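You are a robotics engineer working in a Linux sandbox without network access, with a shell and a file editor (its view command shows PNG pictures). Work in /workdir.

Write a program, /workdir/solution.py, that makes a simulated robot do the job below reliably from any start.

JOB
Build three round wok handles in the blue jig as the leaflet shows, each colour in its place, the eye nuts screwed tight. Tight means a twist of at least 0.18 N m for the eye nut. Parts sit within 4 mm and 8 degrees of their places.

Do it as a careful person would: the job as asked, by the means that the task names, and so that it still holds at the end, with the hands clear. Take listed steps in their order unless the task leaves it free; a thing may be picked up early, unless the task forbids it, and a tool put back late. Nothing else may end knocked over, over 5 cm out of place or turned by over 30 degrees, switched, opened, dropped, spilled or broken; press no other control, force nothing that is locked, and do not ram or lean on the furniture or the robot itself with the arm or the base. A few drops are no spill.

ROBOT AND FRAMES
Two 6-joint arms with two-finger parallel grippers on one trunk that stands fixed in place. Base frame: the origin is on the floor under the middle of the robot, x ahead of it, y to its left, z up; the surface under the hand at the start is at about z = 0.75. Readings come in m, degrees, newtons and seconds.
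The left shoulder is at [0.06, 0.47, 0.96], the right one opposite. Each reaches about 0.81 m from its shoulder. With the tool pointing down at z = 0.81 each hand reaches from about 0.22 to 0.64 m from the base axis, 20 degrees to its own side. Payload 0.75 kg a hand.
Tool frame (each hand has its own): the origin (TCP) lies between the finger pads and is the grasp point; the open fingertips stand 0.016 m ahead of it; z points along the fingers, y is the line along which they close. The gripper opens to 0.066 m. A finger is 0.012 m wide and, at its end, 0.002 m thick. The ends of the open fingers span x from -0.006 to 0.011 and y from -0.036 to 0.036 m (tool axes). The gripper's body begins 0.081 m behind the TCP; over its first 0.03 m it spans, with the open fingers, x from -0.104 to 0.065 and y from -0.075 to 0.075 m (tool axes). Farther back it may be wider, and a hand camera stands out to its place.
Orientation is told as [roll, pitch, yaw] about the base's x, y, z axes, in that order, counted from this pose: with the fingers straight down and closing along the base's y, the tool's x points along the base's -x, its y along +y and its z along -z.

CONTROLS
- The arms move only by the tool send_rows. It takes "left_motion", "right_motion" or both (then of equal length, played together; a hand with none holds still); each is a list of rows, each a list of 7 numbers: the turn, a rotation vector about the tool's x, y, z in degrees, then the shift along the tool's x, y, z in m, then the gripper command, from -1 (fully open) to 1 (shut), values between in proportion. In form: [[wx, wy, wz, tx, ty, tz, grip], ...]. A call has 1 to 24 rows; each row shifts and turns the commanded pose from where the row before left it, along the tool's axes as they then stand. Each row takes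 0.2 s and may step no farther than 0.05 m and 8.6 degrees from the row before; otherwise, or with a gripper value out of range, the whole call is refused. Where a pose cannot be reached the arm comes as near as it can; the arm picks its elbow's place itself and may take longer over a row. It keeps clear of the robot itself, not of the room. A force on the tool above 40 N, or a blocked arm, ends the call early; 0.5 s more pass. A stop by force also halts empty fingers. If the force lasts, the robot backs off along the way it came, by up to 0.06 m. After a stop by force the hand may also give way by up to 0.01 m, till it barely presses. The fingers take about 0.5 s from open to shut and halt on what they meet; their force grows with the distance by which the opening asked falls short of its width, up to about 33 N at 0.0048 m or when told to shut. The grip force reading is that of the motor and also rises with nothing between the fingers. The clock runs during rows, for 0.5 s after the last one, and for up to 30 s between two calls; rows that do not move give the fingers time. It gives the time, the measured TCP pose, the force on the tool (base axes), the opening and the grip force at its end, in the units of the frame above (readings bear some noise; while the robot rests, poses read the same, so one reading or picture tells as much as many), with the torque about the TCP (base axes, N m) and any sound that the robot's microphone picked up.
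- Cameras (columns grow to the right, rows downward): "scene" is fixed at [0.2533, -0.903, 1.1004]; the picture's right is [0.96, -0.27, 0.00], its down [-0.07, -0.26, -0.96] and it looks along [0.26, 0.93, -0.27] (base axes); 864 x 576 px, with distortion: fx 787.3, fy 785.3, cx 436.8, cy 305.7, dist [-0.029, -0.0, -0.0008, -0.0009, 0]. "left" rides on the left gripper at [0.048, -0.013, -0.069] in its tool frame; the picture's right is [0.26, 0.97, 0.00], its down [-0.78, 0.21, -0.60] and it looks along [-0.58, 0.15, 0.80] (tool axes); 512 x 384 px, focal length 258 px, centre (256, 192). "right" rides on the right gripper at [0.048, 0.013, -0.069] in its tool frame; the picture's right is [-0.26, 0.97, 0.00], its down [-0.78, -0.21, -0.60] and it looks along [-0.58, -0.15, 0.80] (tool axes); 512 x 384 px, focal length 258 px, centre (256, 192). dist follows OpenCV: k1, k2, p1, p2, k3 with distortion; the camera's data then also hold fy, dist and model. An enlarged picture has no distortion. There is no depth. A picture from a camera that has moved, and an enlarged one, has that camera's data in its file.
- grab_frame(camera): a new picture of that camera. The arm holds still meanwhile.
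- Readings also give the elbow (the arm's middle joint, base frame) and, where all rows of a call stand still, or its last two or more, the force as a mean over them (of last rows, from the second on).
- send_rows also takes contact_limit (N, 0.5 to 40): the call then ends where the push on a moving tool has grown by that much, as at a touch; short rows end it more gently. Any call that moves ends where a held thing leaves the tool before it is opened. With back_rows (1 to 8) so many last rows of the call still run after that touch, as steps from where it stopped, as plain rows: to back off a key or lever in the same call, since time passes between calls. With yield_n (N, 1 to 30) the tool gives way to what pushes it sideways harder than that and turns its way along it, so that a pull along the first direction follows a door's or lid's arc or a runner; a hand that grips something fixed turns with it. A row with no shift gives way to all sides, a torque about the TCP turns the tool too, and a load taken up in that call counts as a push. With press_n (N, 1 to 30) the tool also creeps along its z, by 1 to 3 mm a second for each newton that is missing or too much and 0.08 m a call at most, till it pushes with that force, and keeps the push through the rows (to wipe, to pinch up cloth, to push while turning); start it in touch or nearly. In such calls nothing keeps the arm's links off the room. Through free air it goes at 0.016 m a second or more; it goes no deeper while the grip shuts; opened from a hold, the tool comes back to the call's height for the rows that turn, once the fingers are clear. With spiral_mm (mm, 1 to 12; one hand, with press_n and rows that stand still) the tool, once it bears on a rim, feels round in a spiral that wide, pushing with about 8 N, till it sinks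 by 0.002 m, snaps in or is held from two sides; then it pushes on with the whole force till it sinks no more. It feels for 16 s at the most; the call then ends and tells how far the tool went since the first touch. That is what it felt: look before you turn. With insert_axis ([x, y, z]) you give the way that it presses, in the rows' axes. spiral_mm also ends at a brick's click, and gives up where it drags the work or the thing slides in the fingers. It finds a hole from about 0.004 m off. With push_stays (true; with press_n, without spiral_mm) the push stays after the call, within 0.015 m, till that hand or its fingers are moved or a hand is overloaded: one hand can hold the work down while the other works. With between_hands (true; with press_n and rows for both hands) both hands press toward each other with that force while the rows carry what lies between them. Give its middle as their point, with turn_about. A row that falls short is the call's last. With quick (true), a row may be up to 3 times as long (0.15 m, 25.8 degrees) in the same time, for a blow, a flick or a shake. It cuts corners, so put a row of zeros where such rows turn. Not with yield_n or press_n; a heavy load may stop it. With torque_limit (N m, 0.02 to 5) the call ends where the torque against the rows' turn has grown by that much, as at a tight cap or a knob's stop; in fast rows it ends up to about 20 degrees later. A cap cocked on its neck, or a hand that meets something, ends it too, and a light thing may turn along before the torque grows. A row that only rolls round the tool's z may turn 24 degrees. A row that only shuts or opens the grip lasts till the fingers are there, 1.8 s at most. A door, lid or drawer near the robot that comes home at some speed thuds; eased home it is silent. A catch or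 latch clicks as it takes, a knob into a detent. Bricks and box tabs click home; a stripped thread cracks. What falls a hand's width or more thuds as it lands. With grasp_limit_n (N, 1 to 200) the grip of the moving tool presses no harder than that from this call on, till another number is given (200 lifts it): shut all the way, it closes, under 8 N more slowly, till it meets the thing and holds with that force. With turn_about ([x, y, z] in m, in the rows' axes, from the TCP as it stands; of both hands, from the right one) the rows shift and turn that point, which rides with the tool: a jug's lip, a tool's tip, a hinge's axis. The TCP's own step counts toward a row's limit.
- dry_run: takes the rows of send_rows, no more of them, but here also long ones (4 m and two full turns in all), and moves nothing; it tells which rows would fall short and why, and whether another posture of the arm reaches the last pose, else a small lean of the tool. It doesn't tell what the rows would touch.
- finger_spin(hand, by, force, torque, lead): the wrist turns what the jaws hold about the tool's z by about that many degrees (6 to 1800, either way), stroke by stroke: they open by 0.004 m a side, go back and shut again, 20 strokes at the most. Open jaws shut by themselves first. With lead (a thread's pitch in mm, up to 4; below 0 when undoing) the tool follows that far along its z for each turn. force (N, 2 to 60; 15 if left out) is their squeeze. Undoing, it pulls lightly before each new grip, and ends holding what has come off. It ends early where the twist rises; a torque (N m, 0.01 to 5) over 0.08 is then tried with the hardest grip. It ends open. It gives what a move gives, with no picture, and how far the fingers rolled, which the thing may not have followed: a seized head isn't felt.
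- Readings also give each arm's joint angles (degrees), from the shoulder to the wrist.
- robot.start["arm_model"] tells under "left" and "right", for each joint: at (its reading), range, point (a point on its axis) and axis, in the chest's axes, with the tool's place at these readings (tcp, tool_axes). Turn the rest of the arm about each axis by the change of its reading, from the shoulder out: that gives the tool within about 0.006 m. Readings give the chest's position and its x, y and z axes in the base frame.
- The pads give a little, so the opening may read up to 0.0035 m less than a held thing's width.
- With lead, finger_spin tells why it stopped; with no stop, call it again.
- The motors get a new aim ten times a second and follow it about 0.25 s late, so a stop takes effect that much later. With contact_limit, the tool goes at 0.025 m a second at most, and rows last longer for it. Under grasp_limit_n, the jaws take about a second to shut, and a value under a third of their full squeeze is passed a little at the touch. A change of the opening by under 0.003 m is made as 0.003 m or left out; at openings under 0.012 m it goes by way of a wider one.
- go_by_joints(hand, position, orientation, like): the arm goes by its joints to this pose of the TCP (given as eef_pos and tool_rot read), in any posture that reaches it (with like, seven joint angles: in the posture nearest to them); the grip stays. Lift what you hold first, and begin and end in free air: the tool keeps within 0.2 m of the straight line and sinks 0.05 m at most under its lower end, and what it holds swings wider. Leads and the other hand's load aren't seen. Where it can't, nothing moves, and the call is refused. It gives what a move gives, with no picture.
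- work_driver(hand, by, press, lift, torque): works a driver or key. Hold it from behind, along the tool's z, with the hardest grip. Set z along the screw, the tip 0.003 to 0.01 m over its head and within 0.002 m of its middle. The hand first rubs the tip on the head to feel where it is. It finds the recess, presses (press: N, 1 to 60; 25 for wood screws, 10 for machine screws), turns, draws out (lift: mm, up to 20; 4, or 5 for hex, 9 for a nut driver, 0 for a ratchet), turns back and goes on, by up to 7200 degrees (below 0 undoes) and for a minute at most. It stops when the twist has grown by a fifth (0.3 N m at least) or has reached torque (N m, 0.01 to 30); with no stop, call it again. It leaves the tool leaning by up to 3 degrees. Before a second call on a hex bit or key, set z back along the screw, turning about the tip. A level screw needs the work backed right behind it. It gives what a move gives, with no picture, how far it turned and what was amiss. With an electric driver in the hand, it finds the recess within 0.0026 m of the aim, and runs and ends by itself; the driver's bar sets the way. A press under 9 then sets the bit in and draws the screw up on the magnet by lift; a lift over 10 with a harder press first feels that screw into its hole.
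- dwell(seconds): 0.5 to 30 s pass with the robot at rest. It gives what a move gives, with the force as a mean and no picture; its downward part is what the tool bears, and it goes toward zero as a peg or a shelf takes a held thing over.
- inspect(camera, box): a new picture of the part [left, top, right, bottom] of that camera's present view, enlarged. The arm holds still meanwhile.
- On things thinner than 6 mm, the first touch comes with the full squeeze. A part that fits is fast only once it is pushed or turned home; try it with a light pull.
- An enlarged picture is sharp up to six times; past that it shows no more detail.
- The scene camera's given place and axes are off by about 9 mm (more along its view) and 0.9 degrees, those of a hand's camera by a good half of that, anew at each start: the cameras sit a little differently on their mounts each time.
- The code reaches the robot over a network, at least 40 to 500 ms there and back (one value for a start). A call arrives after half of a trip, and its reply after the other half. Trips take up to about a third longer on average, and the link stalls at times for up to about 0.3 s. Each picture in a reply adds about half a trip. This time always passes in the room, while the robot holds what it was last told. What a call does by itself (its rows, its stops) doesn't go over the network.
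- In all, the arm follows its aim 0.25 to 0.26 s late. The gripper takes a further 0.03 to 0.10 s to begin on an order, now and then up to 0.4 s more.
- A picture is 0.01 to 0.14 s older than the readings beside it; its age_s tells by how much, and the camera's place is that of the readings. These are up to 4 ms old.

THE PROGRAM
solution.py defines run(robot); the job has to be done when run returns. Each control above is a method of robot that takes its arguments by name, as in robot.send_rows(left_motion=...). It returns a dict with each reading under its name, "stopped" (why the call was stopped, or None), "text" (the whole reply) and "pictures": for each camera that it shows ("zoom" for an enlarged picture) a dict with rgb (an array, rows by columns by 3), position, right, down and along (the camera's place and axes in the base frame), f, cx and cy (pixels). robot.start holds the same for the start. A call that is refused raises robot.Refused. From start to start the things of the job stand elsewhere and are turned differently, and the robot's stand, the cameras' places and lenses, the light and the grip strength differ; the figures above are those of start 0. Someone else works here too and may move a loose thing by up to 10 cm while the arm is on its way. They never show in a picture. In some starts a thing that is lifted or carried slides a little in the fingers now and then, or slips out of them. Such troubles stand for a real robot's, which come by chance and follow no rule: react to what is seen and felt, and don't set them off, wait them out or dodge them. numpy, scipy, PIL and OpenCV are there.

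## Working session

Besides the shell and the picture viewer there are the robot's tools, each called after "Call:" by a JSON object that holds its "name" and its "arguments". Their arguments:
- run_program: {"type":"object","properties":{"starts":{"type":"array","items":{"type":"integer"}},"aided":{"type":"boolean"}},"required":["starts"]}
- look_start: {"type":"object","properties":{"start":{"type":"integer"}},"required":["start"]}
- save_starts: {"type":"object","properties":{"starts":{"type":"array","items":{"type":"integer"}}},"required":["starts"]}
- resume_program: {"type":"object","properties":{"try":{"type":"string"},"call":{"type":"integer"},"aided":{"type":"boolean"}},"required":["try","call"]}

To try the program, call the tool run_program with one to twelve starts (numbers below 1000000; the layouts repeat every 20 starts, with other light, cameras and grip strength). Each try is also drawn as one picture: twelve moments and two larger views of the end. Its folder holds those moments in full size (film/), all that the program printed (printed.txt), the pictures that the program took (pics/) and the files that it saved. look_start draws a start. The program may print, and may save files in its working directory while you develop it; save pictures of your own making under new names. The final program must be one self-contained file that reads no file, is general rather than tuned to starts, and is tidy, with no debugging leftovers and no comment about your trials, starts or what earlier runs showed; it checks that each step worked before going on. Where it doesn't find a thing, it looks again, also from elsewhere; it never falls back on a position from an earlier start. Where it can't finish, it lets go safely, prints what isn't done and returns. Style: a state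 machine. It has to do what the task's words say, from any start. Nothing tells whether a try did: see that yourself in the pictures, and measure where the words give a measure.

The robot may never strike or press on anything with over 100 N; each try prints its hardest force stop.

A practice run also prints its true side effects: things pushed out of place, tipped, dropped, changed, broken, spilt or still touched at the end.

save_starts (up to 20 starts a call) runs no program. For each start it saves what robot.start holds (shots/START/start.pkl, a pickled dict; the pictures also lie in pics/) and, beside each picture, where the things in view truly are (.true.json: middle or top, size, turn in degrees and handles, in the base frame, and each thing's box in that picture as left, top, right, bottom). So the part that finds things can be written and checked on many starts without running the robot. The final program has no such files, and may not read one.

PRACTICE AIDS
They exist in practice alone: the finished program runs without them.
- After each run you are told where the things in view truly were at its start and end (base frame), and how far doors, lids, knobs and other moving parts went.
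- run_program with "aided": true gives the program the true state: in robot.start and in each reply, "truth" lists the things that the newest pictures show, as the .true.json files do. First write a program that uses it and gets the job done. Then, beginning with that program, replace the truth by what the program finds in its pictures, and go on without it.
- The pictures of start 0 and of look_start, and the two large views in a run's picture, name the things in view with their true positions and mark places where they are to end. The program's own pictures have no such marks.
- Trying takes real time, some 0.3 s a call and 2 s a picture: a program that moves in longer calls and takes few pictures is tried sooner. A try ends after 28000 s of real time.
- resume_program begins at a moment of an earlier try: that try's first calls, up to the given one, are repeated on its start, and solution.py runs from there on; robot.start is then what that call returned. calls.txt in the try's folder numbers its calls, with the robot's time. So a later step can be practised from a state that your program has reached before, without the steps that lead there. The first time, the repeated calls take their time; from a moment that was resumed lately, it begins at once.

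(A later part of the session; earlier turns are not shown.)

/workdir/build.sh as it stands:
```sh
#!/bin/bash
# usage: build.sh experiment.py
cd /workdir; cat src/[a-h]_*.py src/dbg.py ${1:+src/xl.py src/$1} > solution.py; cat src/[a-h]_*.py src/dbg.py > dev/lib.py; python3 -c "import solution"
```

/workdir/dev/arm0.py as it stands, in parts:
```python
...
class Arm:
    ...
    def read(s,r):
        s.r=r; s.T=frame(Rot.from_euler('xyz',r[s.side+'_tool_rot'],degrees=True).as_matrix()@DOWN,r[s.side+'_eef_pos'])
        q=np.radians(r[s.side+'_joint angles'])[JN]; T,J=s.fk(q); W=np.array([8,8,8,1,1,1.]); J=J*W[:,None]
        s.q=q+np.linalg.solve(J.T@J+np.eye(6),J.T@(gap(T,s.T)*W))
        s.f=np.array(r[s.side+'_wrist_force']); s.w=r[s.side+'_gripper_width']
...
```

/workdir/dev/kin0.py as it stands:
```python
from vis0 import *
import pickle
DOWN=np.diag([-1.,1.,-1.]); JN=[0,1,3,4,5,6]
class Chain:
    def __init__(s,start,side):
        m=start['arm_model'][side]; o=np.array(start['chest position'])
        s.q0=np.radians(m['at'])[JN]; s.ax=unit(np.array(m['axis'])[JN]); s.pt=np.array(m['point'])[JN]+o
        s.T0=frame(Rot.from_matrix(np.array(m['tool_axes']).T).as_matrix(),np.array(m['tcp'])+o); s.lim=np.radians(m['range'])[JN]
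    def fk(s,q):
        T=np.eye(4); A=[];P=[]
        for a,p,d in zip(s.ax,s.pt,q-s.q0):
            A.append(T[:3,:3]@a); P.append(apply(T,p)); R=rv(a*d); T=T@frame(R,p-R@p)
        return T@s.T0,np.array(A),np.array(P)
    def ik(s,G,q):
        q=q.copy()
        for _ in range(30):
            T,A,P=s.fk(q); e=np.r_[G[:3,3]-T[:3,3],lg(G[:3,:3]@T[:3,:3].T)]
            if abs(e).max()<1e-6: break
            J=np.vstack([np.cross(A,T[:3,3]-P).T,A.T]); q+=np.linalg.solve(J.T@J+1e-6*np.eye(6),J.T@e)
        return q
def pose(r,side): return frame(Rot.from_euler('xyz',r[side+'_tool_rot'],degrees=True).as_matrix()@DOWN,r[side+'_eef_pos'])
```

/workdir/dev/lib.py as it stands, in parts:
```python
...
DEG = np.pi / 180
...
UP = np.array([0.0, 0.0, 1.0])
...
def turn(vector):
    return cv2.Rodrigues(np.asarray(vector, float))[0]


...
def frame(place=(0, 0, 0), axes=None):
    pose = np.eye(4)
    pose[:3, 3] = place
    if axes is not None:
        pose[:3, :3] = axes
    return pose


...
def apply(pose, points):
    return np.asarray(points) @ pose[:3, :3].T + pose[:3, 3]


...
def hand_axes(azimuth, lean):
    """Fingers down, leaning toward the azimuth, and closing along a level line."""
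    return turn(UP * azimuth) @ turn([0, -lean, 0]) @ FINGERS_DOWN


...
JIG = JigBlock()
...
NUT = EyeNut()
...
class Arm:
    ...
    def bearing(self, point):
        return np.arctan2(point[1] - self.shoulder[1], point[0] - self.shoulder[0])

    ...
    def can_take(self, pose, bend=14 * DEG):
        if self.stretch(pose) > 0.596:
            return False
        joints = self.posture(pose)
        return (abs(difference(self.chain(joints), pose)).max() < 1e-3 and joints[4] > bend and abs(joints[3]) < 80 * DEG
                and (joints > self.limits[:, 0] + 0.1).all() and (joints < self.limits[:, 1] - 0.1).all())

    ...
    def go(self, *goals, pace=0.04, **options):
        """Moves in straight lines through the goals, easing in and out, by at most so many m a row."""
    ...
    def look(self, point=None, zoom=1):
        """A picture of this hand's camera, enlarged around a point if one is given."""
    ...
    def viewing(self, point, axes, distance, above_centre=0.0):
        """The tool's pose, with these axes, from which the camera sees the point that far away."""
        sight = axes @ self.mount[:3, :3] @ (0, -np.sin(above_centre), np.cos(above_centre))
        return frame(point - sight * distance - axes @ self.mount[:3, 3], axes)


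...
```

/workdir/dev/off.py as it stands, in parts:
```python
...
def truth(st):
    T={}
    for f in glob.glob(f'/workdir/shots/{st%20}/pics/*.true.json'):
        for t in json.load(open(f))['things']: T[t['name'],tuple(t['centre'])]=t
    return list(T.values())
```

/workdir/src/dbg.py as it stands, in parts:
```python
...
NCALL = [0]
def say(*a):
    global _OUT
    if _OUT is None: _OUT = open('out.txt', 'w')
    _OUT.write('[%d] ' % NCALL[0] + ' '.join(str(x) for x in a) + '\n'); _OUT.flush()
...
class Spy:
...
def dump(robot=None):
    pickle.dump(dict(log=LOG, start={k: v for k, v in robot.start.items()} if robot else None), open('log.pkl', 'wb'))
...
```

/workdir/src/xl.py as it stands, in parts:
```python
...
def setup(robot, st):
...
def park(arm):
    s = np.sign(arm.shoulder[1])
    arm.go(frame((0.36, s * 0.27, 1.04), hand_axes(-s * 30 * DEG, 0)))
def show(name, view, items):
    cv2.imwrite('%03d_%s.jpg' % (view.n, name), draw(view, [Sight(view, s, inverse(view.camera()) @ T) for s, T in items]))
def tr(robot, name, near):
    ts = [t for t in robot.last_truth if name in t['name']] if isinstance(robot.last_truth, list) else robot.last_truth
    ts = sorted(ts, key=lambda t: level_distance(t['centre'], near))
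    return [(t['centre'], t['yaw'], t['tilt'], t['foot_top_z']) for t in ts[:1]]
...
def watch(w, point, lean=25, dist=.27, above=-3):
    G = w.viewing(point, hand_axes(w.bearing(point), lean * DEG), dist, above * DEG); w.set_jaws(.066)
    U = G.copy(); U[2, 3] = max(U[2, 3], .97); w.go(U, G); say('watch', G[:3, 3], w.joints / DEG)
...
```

```bash
cd /workdir && cat src/e_calib.py src/dbg.py src/xl.py src/x1.py src/x4.py dev/off.py dev/t8.py
```

```text
# ---------------------------------------------------------------- calibration

MOUNT_DOUBT = np.array([5 * MM] * 3 + [0.4 * DEG] * 3)
OFFSET_DOUBT = np.array([1.5, 1.5, 1.5, 3, 3, 3]) * DEG


def find_mount(arm, views):
    """Where the camera truly sits on the hand, from its pictures of the fingers."""
    def model(values):
        return [Sight(view, Fingers(view.width), inverse(arm.told_mount @ nudge(values))) for view in views]

    for view in views:
        view.free[:] = 1
    starts = [np.r_[np.array([u, v, 0]) * 5 * MM, 0, 0, 0] for u in (0, -1, 1) for v in (0, -1, 1)]
    best = max((fit_edges(model, MOUNT_DOUBT, start, (14, 10, 8, 6, 4, 3, 2, 1.5, 1, 1)) for start in starts),
               key=lambda fit: np.nanmean(fit.support))
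    return arm.told_mount @ nudge(best.values) if np.nanmean(best.support) > 0.6 else None


def jig_in_view(view, guess):
    """The jig's pose in the camera's frame and its support, starting from a rough pose in the base frame."""
    margin, tries = 52, []
    votes = cv2.resize(np.float32(2.0 * view.blue() - view.free), None, fx=0.5, fy=0.5, interpolation=cv2.INTER_AREA)
    for roll in np.arange(-9, 10, 3) * DEG:
        pose = inverse(view.camera()) @ guess
        pose = frame(pose[:3, 3], turn(unit(pose[:3, 3]) * roll) @ pose[:3, :3])
        hull = cv2.convexHull(((view.project(apply(pose, JIG.hull())) + margin) / 2).round().astype(np.int32))
        canvas = cv2.fillConvexPoly(np.zeros(np.add(votes.shape, margin), np.float32), hull, 1.0)
        _, overlap, _, spot = cv2.minMaxLoc(cv2.matchTemplate(canvas, votes, cv2.TM_CCORR))
        shift = (margin - 2 * np.array(spot)) * pose[2, 3] / view.focal
        tries.append((overlap, moved(pose, (*shift, 0))))
    rough, best = max(tries, key=lambda entry: entry[0])[1], (None, 0)
    for slide in np.array([0, -10, 10, -20, 20]) * MM:
        fit = fit_edges(lambda values: [Sight(view, JIG, rough @ nudge(values))], [10 * MM] * 3 + [3 * DEG] * 3,
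                        np.eye(6)[1] * slide, (8, 6, 5, 4, 3, 2, 1.5, 1, 1))
        if fit.support[0] > best[1]:
            best = rough @ nudge(fit.values), fit.support[0]
        if best[1] > 0.8:
            break
    return best


def find_jig(views):
    """A rough pose of the jig, its y axis toward the yellow dot, or None."""
    found = []
    for view in views:
        count, labels, stats, _ = cv2.connectedComponentsWithStats(cv2.morphologyEx(view.blue(), cv2.MORPH_CLOSE, np.ones((5, 5))))
        for label in np.flatnonzero(stats[1:, cv2.CC_STAT_AREA] > 1500) + 1:
            points = view.on_level(np.argwhere(labels == label)[::5, ::-1], TABLE + JIG.height / 2)[:, :2]
            variances, directions = np.linalg.eigh(np.cov(points.T))
            if abs(np.sqrt(3 * variances[1]) - JIG.half_y) > 0.025 or variances[0] > 0.03 ** 2:
                continue
            for along in (directions[:, 1], -directions[:, 1]):
                guess = frame((*points.mean(0), TABLE), turn(UP * np.arctan2(-along[0], along[1])))
                pose, support = jig_in_view(view, guess)
                if support > 0.6:
                    pose = view.camera() @ pose
                    red, _, blue = view.colour_at(apply(pose, circle(2 * MM, JIG.dot, MM)[0]))
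                    if red > 1.3 * blue:
                        found.append((support, frame((*pose[:2, 3], TABLE), turn(UP * np.arctan2(-pose[0, 1], pose[1, 1])))))
    return max(found, key=lambda entry: entry[0])[1] if found else None


def calibrate(arms, views, rough_jig):
    """Sets each arm's joint offsets from its views of the jig, and returns the jig's pose."""
    def adopt(values):
        for k, arm in enumerate(arms):
            arm.offsets = values[4 + 6 * k:][:6]
        return moved(rough_jig, values[:3]) @ frame(axes=turn(UP * values[3]))

    def misses(scaled):
        jig = adopt(scaled * doubt)
        gaps = [view.pixels(apply(jig, points)) - pixels for view, points, pixels in sighted]
        return np.r_[np.vstack(gaps).ravel() / 2, scaled]

    doubt = np.r_[0.03, 0.03, 0.3 * MM, 5 * DEG, np.tile(OFFSET_DOUBT, len(arms))]
    values = np.zeros(len(doubt))
    for _ in range(2):
        jig, sighted = adopt(values), []
        for view in views:
            if view.shows(view.pixels(apply(jig, JIG.hull()))).sum() >= 4:
                pose, support = jig_in_view(view, jig)
                if support > 0.65:
                    sighted.append((view, *contour(Sight(view, JIG, pose), 20)[:2]))
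        if min(sum(entry[0].arm is arm for entry in sighted) for arm in arms) < 3:
            return None
        values = least_squares(misses, values / doubt, loss="soft_l1", max_nfev=20).x * doubt
    return adopt(values)




# ======== development only
import pickle, time, sys, os
np.set_printoptions(precision=2, suppress=True, linewidth=200)
LOG = []
_OUT = None
NCALL = [0]
def say(*a):
    global _OUT
    if _OUT is None: _OUT = open('out.txt', 'w')
    _OUT.write('[%d] ' % NCALL[0] + ' '.join(str(x) for x in a) + '\n'); _OUT.flush()
def jpg(rgb): return cv2.imencode('.jpg', np.asarray(rgb), [1, 97, cv2.IMWRITE_JPEG_SAMPLING_FACTOR, cv2.IMWRITE_JPEG_SAMPLING_FACTOR_444])[1]
class Spy:
    def __init__(s, robot): s._r = robot; s.start = robot.start; s.Refused = robot.Refused; s.truth = {}; s.npic = 0
    def __getattr__(s, name):
        f = getattr(s._r, name)
        def call(**kw):
            r = f(**kw); NCALL[0] += 1
            if r.get('stopped'): say('STOP', name, r['stopped'])
            if r.get('truth'): s.last_truth = r['truth']
            LOG.append(dict(kind='call', n=NCALL[0], name=name, kw={k: (v if not k.endswith('motion') else len(v)) for k, v in kw.items()}, r={k: v for k, v in r.items() if k != 'pictures'}))
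            return r
        return call
_vinit = View.__init__
def _v(self, picture, arm, joints, width):
    _vinit(self, picture, arm, joints, width); self.n = NCALL[0]
    if RECORD: LOG.append(dict(kind='pic', n=NCALL[0], side=arm.side, joints=joints.copy(), width=width, pic={**picture, 'rgb': jpg(picture['rgb'])}, offsets=arm.offsets.copy(), mount=arm.mount.copy()))
RECORD = True
View.__init__ = _v
def dump(robot=None):
    pickle.dump(dict(log=LOG, start={k: v for k, v in robot.start.items()} if robot else None), open('log.pkl', 'wb'))
def draw(view, sights, scale=1, gamma=.7):
    im = cv2.resize((255 * (view.rgb[..., ::-1] / 255.) ** gamma).astype(np.uint8), None, fx=scale, fy=scale, interpolation=cv2.INTER_CUBIC)
    for c in cv2.findContours(view.free, cv2.RETR_LIST, cv2.CHAIN_APPROX_SIMPLE)[0]: cv2.polylines(im, [(c * scale).astype(np.int32)], True, (255, 0, 255), 1)
    for s in sights:
        if s.view is view:
            for u in contour(s, 5)[1]: cv2.circle(im, tuple(((u + .5) * scale * 16 - 8).round().astype(int).tolist()), 10, (0, 255, 0), -1, cv2.LINE_AA, 4)
    cv2.putText(im, str(getattr(view, 'n', '')), (4, 16), 0, .5, (0, 0, 255), 1)
    return im
import json, glob
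def truth(st):
    T = {}
    for f in glob.glob(f'/workdir/shots/{st%20}/pics/*.true.json'):
        for t in json.load(open(f))['things']: T[t['name'], tuple(t['centre'])] = t
    return list(T.values())
def setup(robot, st):
    if robot.start.get('clock', 1) > 0:
        now = robot.start; robot.start = pickle.load(open(f'/workdir/shots/{st}/start.pkl', 'rb'))
        arms = [Arm(robot, s) for s in ('left', 'right')]
        for a in arms: a.note(now if 'clock' in now else robot.dwell(seconds=.5))
    else: arms = [Arm(robot, s) for s in ('left', 'right')]
    S = pickle.load(open(f'/workdir/dev/state{st}.pkl', 'rb'))
    for a, (o, m) in zip(arms, S['cal']): a.offsets, a.mount = o, m
    return arms, S['jig']
def park(arm):
    s = np.sign(arm.shoulder[1])
    arm.go(frame((0.36, s * 0.27, 1.04), hand_axes(-s * 30 * DEG, 0)))
def show(name, view, items):
    cv2.imwrite('%03d_%s.jpg' % (view.n, name), draw(view, [Sight(view, s, inverse(view.camera()) @ T) for s, T in items]))
def tr(robot, name, near):
    ts = [t for t in robot.last_truth if name in t['name']] if isinstance(robot.last_truth, list) else robot.last_truth
    ts = sorted(ts, key=lambda t: level_distance(t['centre'], near))
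    return [(t['centre'], t['yaw'], t['tilt'], t['foot_top_z']) for t in ts[:1]]
def grasp_pose(foot, az, lean, tip_z, d):
    R = hand_axes(az, lean)
    return frame(np.asarray(foot) + UP * (tip_z + d * np.cos(lean)) - R @ (3.4 * MM, 0, 15.7 * MM - d), R)
def settle(a, G, **kw):
    out = []
    for k in range(7):
        e = difference(a.pose, G) * 1e3; out.append('%.1f/%.1f' % (np.hypot(*e[:2]), e[2]))
        if np.hypot(*e[:2]) < kw.get('across', .7) and abs(e[2]) < kw.get('along', 1.2): break
        a.go(G)
    say('settle', *out)
def pick(a, shape, pose, az, lean, tip_z, d, opening, lift=.05, back=.05):
    G = grasp_pose(pose[:3, 3], az, lean, tip_z, d)
    H = G @ frame((0, 0, -back)); a.set_jaws(.066)
    U = H.copy(); U[2, 3] = max(H[2, 3], .97); C = a.pose.copy(); C[2, 3] = max(C[2, 3], .97)
    a.go(C, U, H)
    c = apply(pose, (0, 0, tip_z)); v = a.look(c, 1 if shape is ROD else 2); P, s = sighting(v, shape, pose, .008); show('pick', v, [(shape, P)])
    say('look', (P[:3, 3] - pose[:3, 3]) * 1e3, s)
    G = grasp_pose(P[:3, 3], az, lean, tip_z, d); a.set_jaws(opening)
    a.go(G @ frame((0, 0, -.012)), pace=.02); settle(a, G @ frame((0, 0, -.008)), across=1.2, along=3); settle(a, G, across=1.5, along=1)
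    v = a.look(); show('at', v, [(shape, P)])
    a.set_jaws(0); a.set_jaws(0); say('width', a.width, a.reply[a.side + '_grasp_force'], 'pose err', difference(a.pose, G)[:3] * 1e3)
    inhand = inverse(a.pose) @ P; inhand[1, 3] = 0
    a.go(moved(a.pose, UP * lift), pace=.02)
    v = a.look(); Q, s = sighting(v, shape, a.pose @ inhand, .004, 3 * DEG); show('held', v, [(shape, Q)]); E = inverse(inhand) @ inverse(a.pose) @ Q
    say('in hand', E[:3, 3] * 1e3, turn_vector(E[:3, :3]) / DEG, s, a.width)
    return inhand
def watch(w, point, lean=25, dist=.27, above=-3):
    G = w.viewing(point, hand_axes(w.bearing(point), lean * DEG), dist, above * DEG); w.set_jaws(.066)
    U = G.copy(); U[2, 3] = max(U[2, 3], .97); w.go(U, G); say('watch', G[:3, 3], w.joints / DEG)
def measure(a, w, shape, inhand, tip, name='al', length=45):
    """returns offset part foot - tip, tip estimate"""
    vs = [a.look(tip + UP * .005, 2), w.look(tip + UP * .002, 4)]; es = []; tips = []; axs = []; rods = []
    for v in vs:
        own = v.arm is a; guess = a.chain(vs[0].joints + a.offsets) @ inhand
        P, s1 = sighting(v, shape, guess, .003 if own else .005, 2 * DEG, 3 * DEG if shape is NUT else 1e-5)
        free = v.free.copy()
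        v.free &= 1 - v.patch(apply(inverse(v.camera()) @ P, np.vstack([circle(r, UP * z, .003)[0] for r, z in shape.profile])), 4)
        Q, s2 = sighting(v, TIP, frame(tip), .005, 1 * DEG); v.free = free
        show(name, v, [(shape, P), (TIP, Q)]); es.append(P[:3, 3] - Q[:3, 3]); tips.append(Q[:3, 3]); axs.append(P[:3, 2]); rods.append(Q[:3, 2])
        say('  view', es[-1] * 1e3, 'part', (P[:3, 3] - guess[:3, 3]) * 1e3, 'tip', (Q[:3, 3] - tip) * 1e3, '%.2f %.2f' % (s1, s2))
    e = merged(vs, tip, es); say('offset', e * 1e3, 'tilt', merged(vs, tip, axs)[:2] / DEG, 'rod', merged(vs, tip, rods)[:2] / DEG)
    return e, merged(vs, tip, tips)
def align(a, w, shape, inhand, tip, aim=(0, 0), gap=.01):
    for k in range(4):
        e, tip = measure(a, w, shape, inhand, tip)
        drift = a.chain(a.dipped(e[2]) + a.offsets) @ inhand[:, 3] - a.pose @ inhand[:, 3]
        miss = e[:2] + drift[:2] - aim
        if np.hypot(*miss) < .7 * MM and .003 < e[2] < .016: break
        settle(a, moved(a.pose, (*-miss, 0 if abs(e[2] - gap) < .004 else gap - e[2])), across=.5, along=4)
    say('aligned', miss * 1e3, e[2] * 1e3)
    return e, tip
def glance(arm, point, azimuth, lean, distance, above):
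    for extra in np.arange(0, 31, 5) * DEG:
        pose = arm.viewing(np.asarray(point, float), hand_axes(arm.bearing(point) + azimuth, lean + extra), distance, above)
        if arm.can_take(pose, 20 * DEG):
            arm.go(pose); return arm.look()
    say('skip', arm.side, point, azimuth, lean)
def park(arm):
    s = np.sign(arm.shoulder[1])
    arm.go(frame((0.36, s * 0.27, 1.06), hand_axes(-s * 30 * DEG, 0)))
def run(robot):
    robot = Spy(robot)
    try: run2(robot)
    finally: dump(robot)
def run2(robot):
    arms = [Arm(robot, s) for s in ('left', 'right')]
    for a in arms: park(a)
    views = []; fviews = []; mounts = []
    for a in arms:
        s = np.sign(a.shoulder[1]); fv = []
        a.go(frame((0.45, s * 0.27, 1.02), hand_axes(-s * 30 * DEG, -10 * DEG)))
        for w in (0.024, 0.066):
            a.set_jaws(w); fv += [a.look(), a.look(apply(a.pose, (0.003, 0, 0.008)), 2)]
        t = time.process_time(); m, sup = find_mount(a, fv); mounts.append(m); fviews += fv; a.mount = a.told_mount @ nudge(m)
        say(a.side, 'mount', m[:3] * 1e3, m[3:] / DEG, sup, time.process_time() - t)
        for (x, y, az) in ((.62, .38, 20), (.42, .38, -20), (.42, .2, 25), (.62, .2, -15), (.6, .02, 15), (.42, 0.02, -20)):
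            v = glance(a, (x, s * y - .06, TABLE), az * DEG * s, -10 * DEG, .35, 15 * DEG)
            if v: views.append(v)
        park(a)
    t = time.process_time(); jig = find_jig(views); say('jig', jig, time.process_time() - t)
    for a in arms:
        for az, lean, d in ((0, 0, .25), (50, 15, .27), (50, -20, .26), (0, -22, .25), (-50, -20, .26), (-50, 15, .27), (0, 25, .26), (-90, 0, .24), (80, 0, .24)):
            v = glance(a, apply(jig, (0, 0, JIG.height)), az * DEG, lean * DEG, d, 17 * DEG)
            if v: views.append(v)
        park(a)
    t = time.process_time(); jig = calibrate(arms, mounts, fviews, views, jig); say('jig', jig[:3, 3] * 1e3, turn_vector(jig[:3, :3]) / DEG, time.process_time() - t)
    for a in arms:
        E = inverse(a.told_mount) @ a.mount; say(a.side, a.offsets / DEG, E[:3, 3] * 1e3, turn_vector(E[:3, :3]) / DEG)
    rng = np.random.default_rng(0)
    for a, P, lean in ((arms[0], (.498, .055, .94), 14), (arms[1], (.498, -.03, .94), 22), (arms[1], (.45, -.25, .87), 5)):
        G = frame(P, hand_axes(a.bearing(P), lean * DEG)); a.go(moved(G, (-.02, 0, .03)))
        for k in range(6):
            H = moved(G, rng.normal(0, .002, 3)); out = []
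            for i in range(4):
                a.go(H); e = difference(a.pose, H) * 1e3; out.append('%.1f/%.1f' % (np.hypot(*e[:2]), e[2]) + str(((a.solve(H, a.joints + a.offsets) - a.offsets - a.joints) / DEG).round(2)[:5]))
            say(' '.join(out))
        park(a)
def run(robot):
    robot = Spy(robot)
    try: run2(robot)
    finally: dump(robot)
def run2(robot):
    (L, R), jig = setup(robot, 3); L.grip = 1
    mouth = apply(jig, JIG.mouth(1)); tip = mouth + UP * .139
    L.set_jaws(.04); L.go(L.pose @ frame((0, 0, -.05)), moved(L.pose @ frame((0, 0, -.08)), UP * .03))
    watch(R, tip, 28, .24, -6); R.look(); say(tr(robot, 'rod', mouth))
    lean = 32 * DEG; P = (.425, .087, .75)
    inhand = pick(L, GUARD, frame(P), L.bearing(P) + 30 * DEG, lean, .0042 + .0049 * np.sin(lean), .003, .043)
    axes = hand_axes(L.bearing(tip), lean)
    def put(foot): return frame(foot - axes @ inhand[:3, 3], axes)
    L.go(put(tip + (-.07, .07, .03)), put(tip + UP * .015))
    for aim in ((.0035, 0), (0, .0025), (-.0015, -.0005)):
        e, tip = align(L, R, GUARD, inhand, tip, aim); z0 = (L.pose @ inhand)[2, 3] - e[2]; top = L.pose
        L.dip(e[2] + .008); show('in', R.look(tip, 4), [(TIP, frame(tip))]); depth = z0 - (L.pose @ inhand)[2, 3]
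        say('aim', aim, 'depth', depth * 1e3, L.reply['left_wrist_force'], tr(robot, 'guard', mouth), tr(robot, 'rod', mouth))
        if depth > .004: break
        L.dip(-.015)
    L.go(moved(L.pose, -UP * .025), pace=.01); show('in', R.look(tip, 2), [])
    say(L.reply['left_wrist_force'], tr(robot, 'guard', mouth), tr(robot, 'rod', mouth))
    L.set_jaws(.05); say(L.reply['text']); show('in', R.look(), []); say(tr(robot, 'guard', mouth), tr(robot, 'rod', mouth))
    L.go(L.pose @ frame((0, 0, -.06)))
import os; os.environ['OMP_NUM_THREADS']=os.environ['OPENBLAS_NUM_THREADS']='1'
import sys; sys.path.insert(0,'/workdir/dev'); sys.path.insert(0,'/workdir')
import lib; from lib import *; import json, glob; from mont import mont
lib.RECORD=False
class Fake:
    def __init__(s,start): s.start=start
def load(run):
    run=glob.glob(f'/workdir/runs/{run}*')[0]; D=pickle.load(open(run+'/log.pkl','rb')); r=Fake(D['start']); arms=[Arm(r,s) for s in ('left','right')]
    return D['log'],arms,run
def mk(l,arms,adopt=False,mask=True):
    a=arms[l['side']=='right']
    if adopt: a.offsets,a.mount=l['offsets'],l['mount']
    v=View({**l['pic'],'rgb':cv2.imdecode(l['pic']['rgb'],1)},a,l['joints'],l['width']); v.n=l['n']
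    if mask: v.leave_out_fingers()
    return v
def truth(st):
    T={}
    for f in glob.glob(f'/workdir/shots/{st%20}/pics/*.true.json'):
        for t in json.load(open(f))['things']: T[t['name'],tuple(t['centre'])]=t
    return list(T.values())
from off import *
log,arms,run=load(sys.argv[1]); pics=[l for l in log if l['kind']=='pic']; views=[]
for a in arms:
    ls=[l for l in pics if l['side']==a.side]; a.mount=find_mount(a,[mk(l,arms) for l in ls[:4]]); views+=[mk(l,arms) for l in ls[4:]]
t=time.time(); jig=calibrate(arms,views,find_jig(views)); print(jig[:3,3]*1e3,turn_vector(jig[:3,:3])/DEG,time.time()-t)
for a in arms: print(a.offsets/DEG)
st=int(run.split('start')[1])
pickle.dump(dict(jig=jig,cal=[(a.offsets,a.mount) for a in arms]),open(f'/workdir/dev/state{st}.pkl','wb'))
SH={'band':BAND,'guard':GUARD,'long':LONG,'end':END,'rod':ROD}
for t in truth(st):
  for k in SH:
    if k in t['name']:
      T=frame((*t['centre'][:2],t['foot_top_z'][0])); vs=[v for v in views if (v.arm.side=='left')==(T[1,3]>-.03)]
      f=fit_edges(lambda x:[Sight(v,SH[k],inverse(v.camera())@moved(T,x)) for v in vs],[.01]*3); print(t['name'],T[:2,3],f.values*1e3,np.nanmean(f.support).round(2))
```

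View /workdir/start0/pics/000_scene.png

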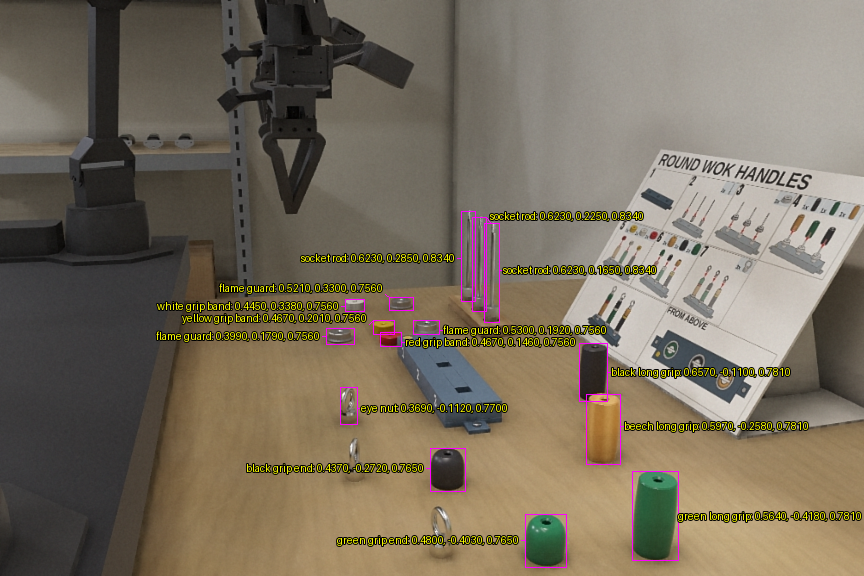

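```bash
cd /workdir && cat runs/011_start3/out.txt && tail -5 runs/011_start3/calls.txt && ls runs/011_start3 runs/011_start3/film && cat mont.py && python3 - <<'E'
import sys; sys.path.insert(0,'dev')
from off import *
for t in truth(3): print(t)
E
```

```text
[4] watch [ 0.38 -0.12  0.96] [ 49.31   8.43 103.98  -3.31  39.41   4.37]
[5] [([0.498, -0.03, 0.836], -90.0, 0, [0.756, 0.916])]
[8] look [ 0.31 -0.43  1.07] 0.7193973470700604
[11] settle 1.9/-2.5 0.8/-0.4
[12] settle 4.9/-7.1 0.4/-0.5
[15] width 0.03 33.3 pose err [-0.44  0.37 -1.04]
[17] in hand [ 0.58 -0.33  0.97] [-0.35  0.88  0.  ] 0.6088194602891601 0.03
[20]   view [ 1.99 -1.68 20.33] part [ 1.08 -1.13  0.18] tip [-0.55  0.02  1.68] 0.66 0.80
[20]   view [ 1.54 -1.23 20.96] part [ 1.22 -0.33 -0.2 ] tip [0.04 0.35 0.67] 0.49 0.80
[20] offset [ 1.48 -1.27 20.94] tilt [-0.53  0.64] rod [-0.15  0.02]
[23] settle 2.8/-10.9 0.3/4.5 0.5/7.2 0.4/2.7
[25]   view [ 4.91 -1.59  6.98] part [ 1.14 -1.17  0.17] tip [-0.77  0.4   0.03] 0.67 0.91
[25]   view [ 4.02 -0.05  4.89] part [ 0.89  0.02 -2.11] tip [-0.13  0.05 -0.16] 0.48 0.90
[25] offset [ 3.97 -0.95  6.21] tilt [-0.16  0.34] rod [-0.21 -0.02]
[27] settle 0.7/0.0 0.8/-3.0 0.1/0.2
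[29]   view [ 4.46 -1.09  6.86] part [ 1.1  -1.13  0.19] tip [-0.48  0.35  0.  ] 0.67 0.92
[29]   view [ 3.09 -0.51  5.22] part [ 0.2  -0.99 -1.45] tip [-0.02 -0.09  0.  ] 0.42 0.91
[29] offset [ 3.82 -0.73  6.04] tilt [-0.08  0.12] rod [-0.23 -0.03]
[29] aligned [ 0.07 -0.46] 6.036205872819588
[31] aim (0.0035, 0) depth 0.5190908372390002 [6.0, -7.1, 3.6] [([0.502, -0.029, 0.922], -112.0, 0, [0.915, 0.928])] [([0.498, -0.03, 0.836], -90.0, 0, [0.756, 0.916])]
[34]   view [ 4.77 -1.51  6.11] part [ 1.12 -1.14  0.16] tip [-0.45  0.38  0.  ] 0.69 0.92
[34]   view [ 4.69 -0.03  6.51] part [ 1.27 -0.32 -0.12] tip [-0.22 -0.29 -0.68] 0.49 0.84
[34] offset [ 3.86 -0.7   6.91] tilt [-0.16  0.47] rod [-0.17 -0.02]
[41] settle 4.6/0.0 1.4/0.6 0.9/-2.3 1.3/-3.1 0.8/-3.0 1.8/-6.7 0.2/4.7
[43]   view [1.1  1.58 5.38] part [ 1.16 -1.19  0.13] tip [-0.75  0.6  -1.09] 0.68 0.90
[43]   view [0.89 2.97 3.89] part [ 1.58 -0.41 -0.27] tip [-0.12 -0.02 -0.  ] 0.49 0.90
[43] offset [0.37 2.09 4.97] tilt [0.05 0.49] rod [-0.25 -0.03]
[43] aligned [ 0.15 -0.17] 4.969791409709063
[45] aim (0, 0.0025) depth -1.8515247927164413 [3.3, -4.8, 4.9] [([0.499, -0.027, 0.922], -112.0, 1, [0.915, 0.928])] [([0.499, -0.03, 0.836], -90.0, 1, [0.756, 0.916])]
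[48]   view [0.52 1.16 0.93] part [ 1.12 -1.3   0.15] tip [-0.02  1.19 -0.54] 0.66 0.92
[48]   view [1.22 2.8  0.45] part [ 1.4  -0.55  0.03] tip [-0.44  0.3  -0.19] 0.52 0.92
[48] offset [-0.1   1.73  1.22] tilt [0.12 0.64] rod [-0.27  0.3 ]
[53] settle 2.7/8.8 1.7/-2.3 1.0/1.0 1.1/-2.1 1.2/-2.1 0.3/0.3
[55]   view [-1.11 -0.06  9.69] part [ 1.11 -1.17  0.19] tip [-0.69 -0.93 -0.06] 0.66 0.89
[55]   view [-3.49 -0.02  8.67] part [-0.11 -1.21 -0.68] tip [ 0.48 -1.02  0.09] 0.37 0.90
[55] offset [-1.92  0.38  9.07] tilt [ 0.82 -0.03] rod [-0.22 -0.02]
[56] settle 1.5/0.0 0.5/-3.2
[58]   view [-0.37 -0.83 13.05] part [ 1.15 -1.21  0.17] tip [-0.04  0.41 -0.03] 0.68 0.82
[58]   view [ 0.01  0.49 14.68] part [ 1.15 -0.81  0.38] tip [-0.41 -0.51 -1.45] 0.48 0.82
[58] offset [-1.2  -0.04 14.62] tilt [-0.08  0.8 ] rod [-0.16  0.04]
[61] settle 1.2/-4.6 1.1/1.1 0.7/1.9 0.3/3.0
[63]   view [ 0.06 -1.44  6.87] part [ 1.16 -1.2   0.16] tip [-0.53  0.31 -0.21] 0.67 0.86
[63]   view [ 0.05 -0.48  6.89] part [ 1.26 -0.58  0.06] tip [-0.42 -0.03 -0.33] 0.53 0.89
[63] offset [-0.51 -0.97  7.25] tilt [-0.    0.53] rod [-0.22 -0.07]
[63] aligned [ 0.67 -0.1 ] 7.2514086956022705
[65] aim (-0.0015, -0.0005) depth -0.9156594860253442 [-6.6, 6.3, 0.4] [([0.498, -0.031, 0.918], -113.0, 1, [0.911, 0.924])] [([0.498, -0.03, 0.836], -90.0, 0, [0.756, 0.916])]
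[68] [-12.8, 14.5, -4.4] [([0.499, -0.031, 0.905], -113.0, 1, [0.898, 0.911])] [([0.498, -0.03, 0.836], -90.0, 0, [0.756, 0.916])]
[69] clock: 210.5
left_eef_pos: [0.4929, -0.0345, 0.9201]
left_tool_rot: [4.5, -31.7, -53.0]
left_wrist_force: [-12.7, 14.3, -3.1]
left_mean force: [-12.04, 14.58, -3.75]
left_moment: [-0.16, -0.23, -0.02]
left_gripper_width: 0.0498
left_grasp_force: 0.0
left_joint angles: [50.3, 47.4, 0.0, 48.4, -3.9, 52.5, 0.0]
left_elbow: [0.227, 0.269, 1.1187]
right_eef_pos: [0.3747, -0.116, 0.9576]
right_tool_rot: [-1.0, -28.4, 47.1]
right_wrist_force: [-0.1, 0.5, -0.4]
right_mean force: [0.12, 0.03, 0.08]
right_moment: [0.0, 0.01, -0.05]
right_gripper_width: 0.066
right_grasp_force: 0.0
right_joint angles: [49.2, 8.2, 0.0, 104.3, -3.2, 39.1, 4.3]
right_elbow: [0.127, -0.3929, 1.2479]
left joints allow a turn about the tool's z of: [170.0, -170.0]
chest position: [0.0, 0.0001, 0.96]
chest axes: [[1.0, 0.0, 0.0], [0.0, 1.0, 0.0], [0.0, 0.0, 1.0]]
heard: thud
[70] [([0.498, -0.03, 0.797], -116.0, 0, [0.791, 0.803])] [([0.498, -0.03, 0.836], -90.0, 0, [0.756, 0.916])]
115 208.3 s send_rows
116 208.8 s inspect
117 210.5 s send_rows
118 210.9 s grab_frame
119 213.6 s send_rows
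runs/011_start3:
008_pick.jpg
013_at.jpg
017_held.jpg
019_al.jpg
020_al.jpg
024_al.jpg
025_al.jpg
028_al.jpg
029_al.jpg
031_in.jpg
033_al.jpg
034_al.jpg
042_al.jpg
043_al.jpg
045_in.jpg
047_al.jpg
048_al.jpg
054_al.jpg
055_al.jpg
057_al.jpg
058_al.jpg
062_al.jpg
063_al.jpg
065_in.jpg
068_in.jpg
070_in.jpg
calls.txt
film
film.png
log.pkl
out.txt
pics
printed.txt
solution.py

runs/011_start3/film:
00_0s.png
01_19s.png
02_31s.png
03_51s.png
04_69s.png
05_82s.png
06_100s.png
07_111s.png
08_136s.png
09_162s.png
10_182s.png
11_214s.png
import sys, cv2, numpy as np
def mont(paths, out, cols=2, w=None, label=True):
    ims=[cv2.imread(p) if isinstance(p,str) else p for p in paths]
    if w: ims=[cv2.resize(i,(w,int(i.shape[0]*w/i.shape[1])),interpolation=cv2.INTER_AREA if i.shape[1]>w else cv2.INTER_CUBIC) for i in ims]
    H=max(i.shape[0] for i in ims); W=max(i.shape[1] for i in ims)
    rows=(len(ims)+cols-1)//cols
    M=np.zeros((rows*H,cols*W,3),np.uint8)
    for k,i in enumerate(ims):
        i=i.copy()
        if label and isinstance(paths[k],str): cv2.putText(i,paths[k].split('/')[-1][:-4],(4,14),0,0.5,(0,255,255),1)
        M[(k//cols)*H:(k//cols)*H+i.shape[0],(k%cols)*W:(k%cols)*W+i.shape[1]]=i
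    cv2.imwrite(out,M)
if __name__=='__main__':
    mont(sys.argv[4:],sys.argv[1],int(sys.argv[2]),int(sys.argv[3]) or None)
{'name': 'socket rod', 'centre': [0.623, 0.285, 0.834], 'size': [0.022, 0.022, 0.16], 'yaw': -90.0, 'tilt': 0, 'foot_top_z': [0.754, 0.914], 'box': [294, 268, 312, 341]}
{'name': 'flame guard', 'centre': [0.539, 0.294, 0.756], 'size': [0.04, 0.038, 0.012], 'yaw': -74.0, 'tilt': 0, 'foot_top_z': [0.75, 0.762], 'box': [305, 231, 325, 248]}
{'name': 'beech long grip', 'centre': [0.625, -0.273, 0.781], 'size': [0.032, 0.03, 0.062], 'yaw': -105.0, 'tilt': 0, 'foot_top_z': [0.75, 0.812]}
{'name': 'red grip band', 'centre': [0.337, 0.033, 0.756], 'size': [0.032, 0.03, 0.012], 'yaw': -119.0, 'tilt': 0, 'foot_top_z': [0.75, 0.762], 'box': [190, 98, 213, 121]}
{'name': 'green grip end', 'centre': [0.628, -0.345, 0.765], 'size': [0.032, 0.03, 0.03], 'yaw': -87.0, 'tilt': 0, 'foot_top_z': [0.75, 0.78]}
{'name': 'socket rod', 'centre': [0.623, 0.225, 0.834], 'size': [0.022, 0.022, 0.16], 'yaw': -90.0, 'tilt': 0, 'foot_top_z': [0.754, 0.914], 'box': [267, 263, 278, 336]}
{'name': 'flame guard', 'centre': [0.534, 0.218, 0.756], 'size': [0.04, 0.038, 0.012], 'yaw': -93.0, 'tilt': 0, 'foot_top_z': [0.75, 0.762], 'box': [270, 222, 290, 239]}
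{'name': 'green long grip', 'centre': [0.546, -0.412, 0.781], 'size': [0.032, 0.03, 0.062], 'yaw': -87.0, 'tilt': 0, 'foot_top_z': [0.75, 0.812]}
{'name': 'white grip band', 'centre': [0.332, 0.273, 0.756], 'size': [0.032, 0.03, 0.012], 'yaw': -89.0, 'tilt': 0, 'foot_top_z': [0.75, 0.762], 'box': [340, 134, 362, 155]}
{'name': 'black grip end', 'centre': [0.557, -0.332, 0.765], 'size': [0.032, 0.03, 0.03], 'yaw': -85.0, 'tilt': 0, 'foot_top_z': [0.75, 0.78]}
{'name': 'socket rod', 'centre': [0.623, 0.165, 0.834], 'size': [0.022, 0.022, 0.16], 'yaw': -90.0, 'tilt': 0, 'foot_top_z': [0.754, 0.914], 'box': [238, 257, 250, 331]}
{'name': 'flame guard', 'centre': [0.424, 0.089, 0.756], 'size': [0.04, 0.038, 0.012], 'yaw': -79.0, 'tilt': 0, 'foot_top_z': [0.75, 0.762], 'box': [216, 156, 239, 178]}
{'name': 'black long grip', 'centre': [0.593, -0.154, 0.781], 'size': [0.032, 0.03, 0.062], 'yaw': -112.0, 'tilt': 0, 'foot_top_z': [0.75, 0.812]}
{'name': 'yellow grip band', 'centre': [0.463, 0.193, 0.756], 'size': [0.032, 0.03, 0.012], 'yaw': -85.0, 'tilt': 0, 'foot_top_z': [0.75, 0.762], 'box': [270, 191, 288, 209]}
{'name': 'beech grip end', 'centre': [0.405, -0.252, 0.765], 'size': [0.032, 0.03, 0.03], 'yaw': -112.0, 'tilt': 0, 'foot_top_z': [0.75, 0.78], 'box': [0, 94, 22, 119]}
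{'name': 'eye nut', 'centre': [0.326, -0.196, 0.77], 'size': [0.032, 0.018, 0.04], 'yaw': -68.0, 'tilt': 0, 'foot_top_z': [0.75, 0.79], 'box': [14, 51, 47, 67]}
```

```bash
cd /workdir && cat dev/arm0.py | head -80; cat dev/t2.py; head -30 runs/004_start0/solution.py | cut -c1-220; grep -n "def run" -A40 runs/006_start0/solution.py | cut -c1-240 | tail -45
```

```text
import pickle, time
np.set_printoptions(precision=2,suppress=True,linewidth=200)
DOWN=np.diag([-1.,1.,-1.]); JN=[0,1,3,4,5,6]
LOG=[]
def tool(p,az,tilt): return frame(rv([0,0,np.radians(az)])@rv([0,-np.radians(tilt),0])@DOWN,p)
def gap(A,B): return np.r_[B[:3,3]-A[:3,3],lg(B[:3,:3]@A[:3,:3].T)]
def blend(A,B,t):
    e=gap(A,B)*t; return frame(rv(e[3:])@A[:3,:3],A[:3,3]+e[:3])
PLAY=np.radians([.16,1.05,.57,.3,.37,.3])
class Arm:
    def __init__(s,robot,side):
        s.robot=robot; s.side=side; st=robot.start
        m=st['arm_model'][side]; o=np.array(st['chest position'])
        s.q0=np.radians(m['at'])[JN]; s.ax=unit(np.array(m['axis'])[JN]); s.pt=np.array(m['point'])[JN]+o
        s.T0=frame(Rot.from_matrix(np.array(m['tool_axes']).T).as_matrix(),np.array(m['tcp'])+o)
        s.read(st); s.slack=np.zeros(6); s.grip=-1.; s.cmd=s.T.copy()
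    def fk(s,q):
        T=np.eye(4); A=[];P=[]
        for a,p,d in zip(s.ax,s.pt,q-s.q0):
            A.append(T[:3,:3]@a); P.append(apply(T,p)); R=rv(a*d); T=T@frame(R,p-R@p)
        T=T@s.T0; A=np.array(A)
        return T,np.vstack([np.cross(A,T[:3,3]-np.array(P)).T,A.T])
    def ik(s,G,q,damp=1e-6):
        q=q.copy(); W=np.array([1,1,1,.2,.2,.2])
        for _ in range(30):
            T,J=s.fk(q); e=gap(T,G)*W; J=J*W[:,None]
            d=np.linalg.solve(J.T@J+damp*np.eye(6),J.T@e); q+=d*min(1,.3/max(abs(d).max(),1e-9))
            if abs(d).max()<1e-6: break
        return q
    def read(s,r):
        s.r=r; s.T=frame(Rot.from_euler('xyz',r[s.side+'_tool_rot'],degrees=True).as_matrix()@DOWN,r[s.side+'_eef_pos'])
        q=np.radians(r[s.side+'_joint angles'])[JN]; T,J=s.fk(q); W=np.array([8,8,8,1,1,1.]); J=J*W[:,None]
        s.q=q+np.linalg.solve(J.T@J+np.eye(6),J.T@(gap(T,s.T)*W))
        s.f=np.array(r[s.side+'_wrist_force']); s.w=r[s.side+'_gripper_width']
    def play(s,qs,**kw):
        """qs: wanted joint path"""
        u=s.slack.copy(); q=s.q.copy(); A=s.fk(q+u)[0]; rows=[]; q00=s.q.copy(); u00=u.copy(); way=np.zeros(6)
        for qn in qs:
            d=qn-q; mv=abs(d)>np.radians(.03); way=np.where(mv,np.sign(d),way); u=np.where(mv,np.sign(d)*PLAY,u); q=np.where(mv,qn,q)
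            B=s.fk(q+u)[0]; e=gap(A,B); n=int(np.ceil(max(np.linalg.norm(e[:3])/.048,np.linalg.norm(e[3:])/.145,1e-6)))
            for k in range(n):
                C=blend(A,B,1/(n-k)); D=inv(A)@C; rows.append([*map(float,np.degrees(lg(D[:3,:3]))),*map(float,D[:3,3]),s.grip]); A=C; s.cmd=s.cmd@D
        for i in range(0,len(rows),24):
            r=s.robot.send_rows(**{s.side+'_motion':rows[i:i+24]},**kw); s.read(r)
            if r['stopped']: print('STOP',r['stopped']); break
        moved=(s.q-q00); s.slack=q+u-s.q
        sync=(way!=0)&((moved*way>np.radians(.12))|(len(qs)>2))
        s.slack=np.where(sync,way*PLAY,np.clip(s.slack,-PLAY,PLAY))
        LOG.append(dict(kind='move',side=s.side,cmd=s.cmd.copy(),T=s.T.copy(),q=s.q.copy(),q0=q00,want=q,way=way,u0=u00,n=len(qs),r={k:v for k,v in r.items() if k not in('pictures','truth')}))
        return r
    def move(s,G,step=.03,**kw):
        e=gap(s.T,G); n=int(np.ceil(max(np.linalg.norm(e[:3])/step,np.linalg.norm(e[3:])/.12,1e-6))); q=s.q; qs=[]
        for k in range(n): q=s.ik(blend(s.T,G,(k+1)/n),q); qs.append(q)
        return s.play(qs,**kw)
    def settle(s,G,n=5):
        out=[]
        for k in range(n):
            e=gap(s.T,G); out.append('%.1f/%.1f'%(np.hypot(*e[:2])*1e3,e[2]*1e3))
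            if np.hypot(*e[:2])<.0004 and abs(e[2])<.001: break
            s.move(G)
        return ' '.join(out)
    def pic(s,box=None,cam=None):
        cam=cam or s.side
        r=s.robot.grab_frame(camera=cam) if box is None else s.robot.inspect(camera=cam,box=[float(b) for b in box])
        p=list(r['pictures'].values())[0]
        LOG.append(dict(kind='pic',side=s.side,cam=cam,pic=p,q=s.q.copy(),T=s.T.copy(),w=s.w,slack=s.slack.copy(),truth=r.get('truth')))
        return p
    def jaws(s,g,n=3):
        s.grip=g; s.read(s.robot.send_rows(**{s.side+'_motion':[[0,0,0,0,0,0,g]]*n}))
def dump(): pickle.dump(LOG,open('log.pkl','wb'))
import sys; sys.path.insert(0,'/workdir/dev')
from kin0 import *
np.set_printoptions(precision=2,suppress=True,linewidth=200)
st=pickle.load(open('shots/0/start.pkl','rb')); ch={s:Chain(st,s) for s in('left','right')}
for run,side in (('003','right'),('004','right'),('004','left')):
  S=[];Tq=[];Q=[]
  for l in [l for l in pickle.load(open(f'runs/{run}_start0/log.pkl','rb')) if l['kind']=='move' and l['side']==side]:
    s=l['side']; q=np.radians(l['r'][s+'_joint angles'])[JN]; T=pose(l['r'],s); F,A,P=ch[s].fk(q)
    qc=ch[s].ik(frame(l['cR'],l['cp']),q); qm=ch[s].ik(T,q)
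    J=np.vstack([np.cross(A,F[:3,3]-P).T,A.T]); tau=J.T@np.r_[l['r'][s+'_wrist_force'],l['r'][s+'_moment']]
    S.append(np.degrees(qc-qm)); Tq.append(tau); Q.append(np.degrees(qm))
  S=np.array(S);Tq=np.array(Tq);Q=np.array(Q)
  print(run,side)
  for j in range(6):
    c=np.polyfit(Tq[:,j],S[:,j],1); print(j,'deg/Nm, off',c,'res %.2f'%np.std(S[:,j]-np.polyval(c,Tq[:,j])),'tau range',np.array([Tq[:,j].min(),Tq[:,j].max()]))
  if run=='003':
    for j in (0,1,2,4): print(j,' '.join('%.2f/%.2f'%(a,b) for a,b in zip(np.diff(Q[:29,j]),S[1:29,j])))
import numpy as np, pickle, cv2, time
from scipy.spatial.transform import Rotation as Rot
np.set_printoptions(precision=4,suppress=True,linewidth=200)
DOWN=np.diag([-1.,1.,-1.])
def rv(v): return Rot.from_rotvec(v).as_matrix()
def lg(R): return Rot.from_matrix(R).as_rotvec()
def tool(az,tilt,roll=0.):
    return rv([0,0,np.radians(az)])@rv([0,-np.radians(tilt),0])@DOWN@rv([0,0,np.radians(roll)])
LOG=[]
class Arm:
    def __init__(s,robot,side):
        s.robot=robot; s.side=side; s.take(robot.start); s.cp=s.p.copy(); s.cR=s.R.copy(); s.grip=-1.
    def take(s,r):
        s.r=r; s.p=np.array(r[s.side+'_eef_pos']); s.R=Rot.from_euler('xyz',r[s.side+'_tool_rot'],degrees=True).as_matrix()@DOWN
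        s.q=np.array(r[s.side+'_joint angles']); s.f=np.array(r[s.side+'_wrist_force']); s.w=r[s.side+'_gripper_width']
    def rows(s,p,R,step=0.03,turn=8.,n=1):
        w=lg(s.cR.T@R); n=max(n,int(np.ceil(max(np.linalg.norm(p-s.cp)/step,np.degrees(np.linalg.norm(w))/turn))))
        d=(p-s.cp)/n; out=[]
        for i in range(n):
            out.append([*np.degrees(w/n),*(s.cR.T@d),s.grip]); s.cR=s.cR@rv(w/n); s.cp=s.cp+d
        return out
    def send(s,rows,**kw):
        for i in range(0,len(rows),24):
            r=s.robot.send_rows(**{s.side+'_motion':[[float(x) for x in q] for q in rows[i:i+24]]},**kw); s.take(r)
            LOG.append(dict(kind='move',side=s.side,cp=s.cp.copy(),cR=s.cR.copy(),r={k:v for k,v in r.items() if k!='pictures'}))
            if r['stopped']: print('STOP',r['stopped']); break
        return r
    def go(s,p,R=None,**kw):
        return s.send(s.rows(np.array(p,float),s.cR if R is None else R),**kw)
    def show(s,t=''):
91:def run(robot):
92-    global F; F=open('out.txt','w')
93-    R=a=Arm(robot,'right'); L=Arm(robot,'left'); L.move(tool([.3,.3,1.05],-20,10))
94-    G=tool([.49,-.03,.94],40,30); a.move(tool([.45,-.06,.98],40,30)); a.move(G); rep(a,'arrive')
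95-    for k in range(5): raw(a,[a.cmd]); rep(a,'zero row')
96-    for t in (2,2,5,10,20): a.read(robot.dwell(seconds=t)); rep(a,'dwell %d'%t)
97-    for k in range(3): raw(a,[a.cmd]*20); rep(a,'20 zero rows')
98-    rng=np.random.default_rng(0)
99-    for amp,nn in ((1.3,6),(1.3,12)):
100-      for k in range(5):
101-        H=G.copy(); H[:3,3]+=rng.normal(0,.004,3); qc=a.ik(H,a.q)
102-        Gs=[]
103-        for i in range(nn):
104-            Gs+=[a.fk(qc+np.radians([.3,1.1,.5,.4,.4,.4])*amp*(1-i/nn*.75)*(-1)**i)[0]]*(2 if nn==6 else 2)
105-        Gs=Gs[:22]+[H,H]; Gs[0]=blend(a.cmd,Gs[0],.5)
106-        raw(a,Gs); rep(a,'dither %d'%nn)
107-    for k in range(6):
108-        H=G.copy(); H[:3,3]+=rng.normal(0,.002,3); U=H.copy(); U[2,3]+=.035
109-        raw(a,[blend(a.cmd,U,t) for t in(.5,1,1)]+[blend(U,H,t) for t in np.arange(1,11)/10]); rep(a,'from above')
110-    for k in range(8):
111-        H=a.cmd.copy(); H[2,3]-=.003; raw(a,[blend(a.cmd,H,t) for t in (.5,1)]); rep(a,'down 3')
112-    for k in range(5):
113-        H=G.copy(); H[:3,3]+=rng.normal(0,.002,3); out=[]
114-        for i in range(7):
115-            e=gap(a.T,H); out.append('%.1f/%.1f'%(np.hypot(*e[:2])*1e3,e[2]*1e3)); C=a.cmd.copy(); C[:3,3]+=e[:3]*[.8,.8,.8]
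116-            raw(a,[blend(a.cmd,C,t) for t in (.33,.66,1)])
117-        F.write(' '.join(out)+'\n')
118-    F.close()
```

```bash
cd /workdir && python3 - <<'E'
import re
s=open('src/dbg.py').read()
s=s.replace("kw={k: (v if not k.endswith('motion') else len(v)) for k, v in kw.items()}","kw=kw")
s=s.replace("if r.get('truth'): s.last_truth = r['truth']","if r.get('truth'): s.last_truth = r['truth']\n            if 'heard' in r['text']: say('HEARD', r['text'].split('heard')[1][:60])")
open('src/dbg.py','w').write(s)
E
cat > src/x5.py <<'E'
def run(robot):
    robot = Spy(robot)
    try: run2(robot)
    finally: dump(robot)
def run2(robot):
    (L, R), jig = setup(robot, 3); L.grip = -1
    mouth = apply(jig, JIG.mouth(1)); tip = mouth + UP * .140
    park(L)
    watch(R, tip, 35, .15, -6); show('tip', R.look(tip, 6), []); show('tip', R.look(tip - UP * .11, 3), [])
    park(R)
    P = np.array([.326, -.196, .77])
    for az, lean, d in ((0, 20, .14), (-45, 25, .14), (45, 25, .14)):
        G = R.viewing(P, hand_axes(az * DEG + R.bearing(P) * .5, lean * DEG), d + .06, 0); say(G[:3, 3], R.can_take(G)); R.go(G); show('nut', R.look(P, 5), [(NUT, frame((.326, -.196, .75), turn(UP * -68 * DEG)))]); say(tr(robot, 'nut', P))
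    park(R)
    for box in ((200, 330, 400, 463), (330, 400, 530, 533), (330, 190, 530, 323), (400, 200, 544, 296)):
        r = robot.inspect(camera='scene', box=list(box)); cv2.imwrite('%03d_scene.jpg' % NCALL[0], np.asarray(r['pictures']['zoom']['rgb'])[..., ::-1])
E
./build.sh x5.py
```

```text
(no output)
```

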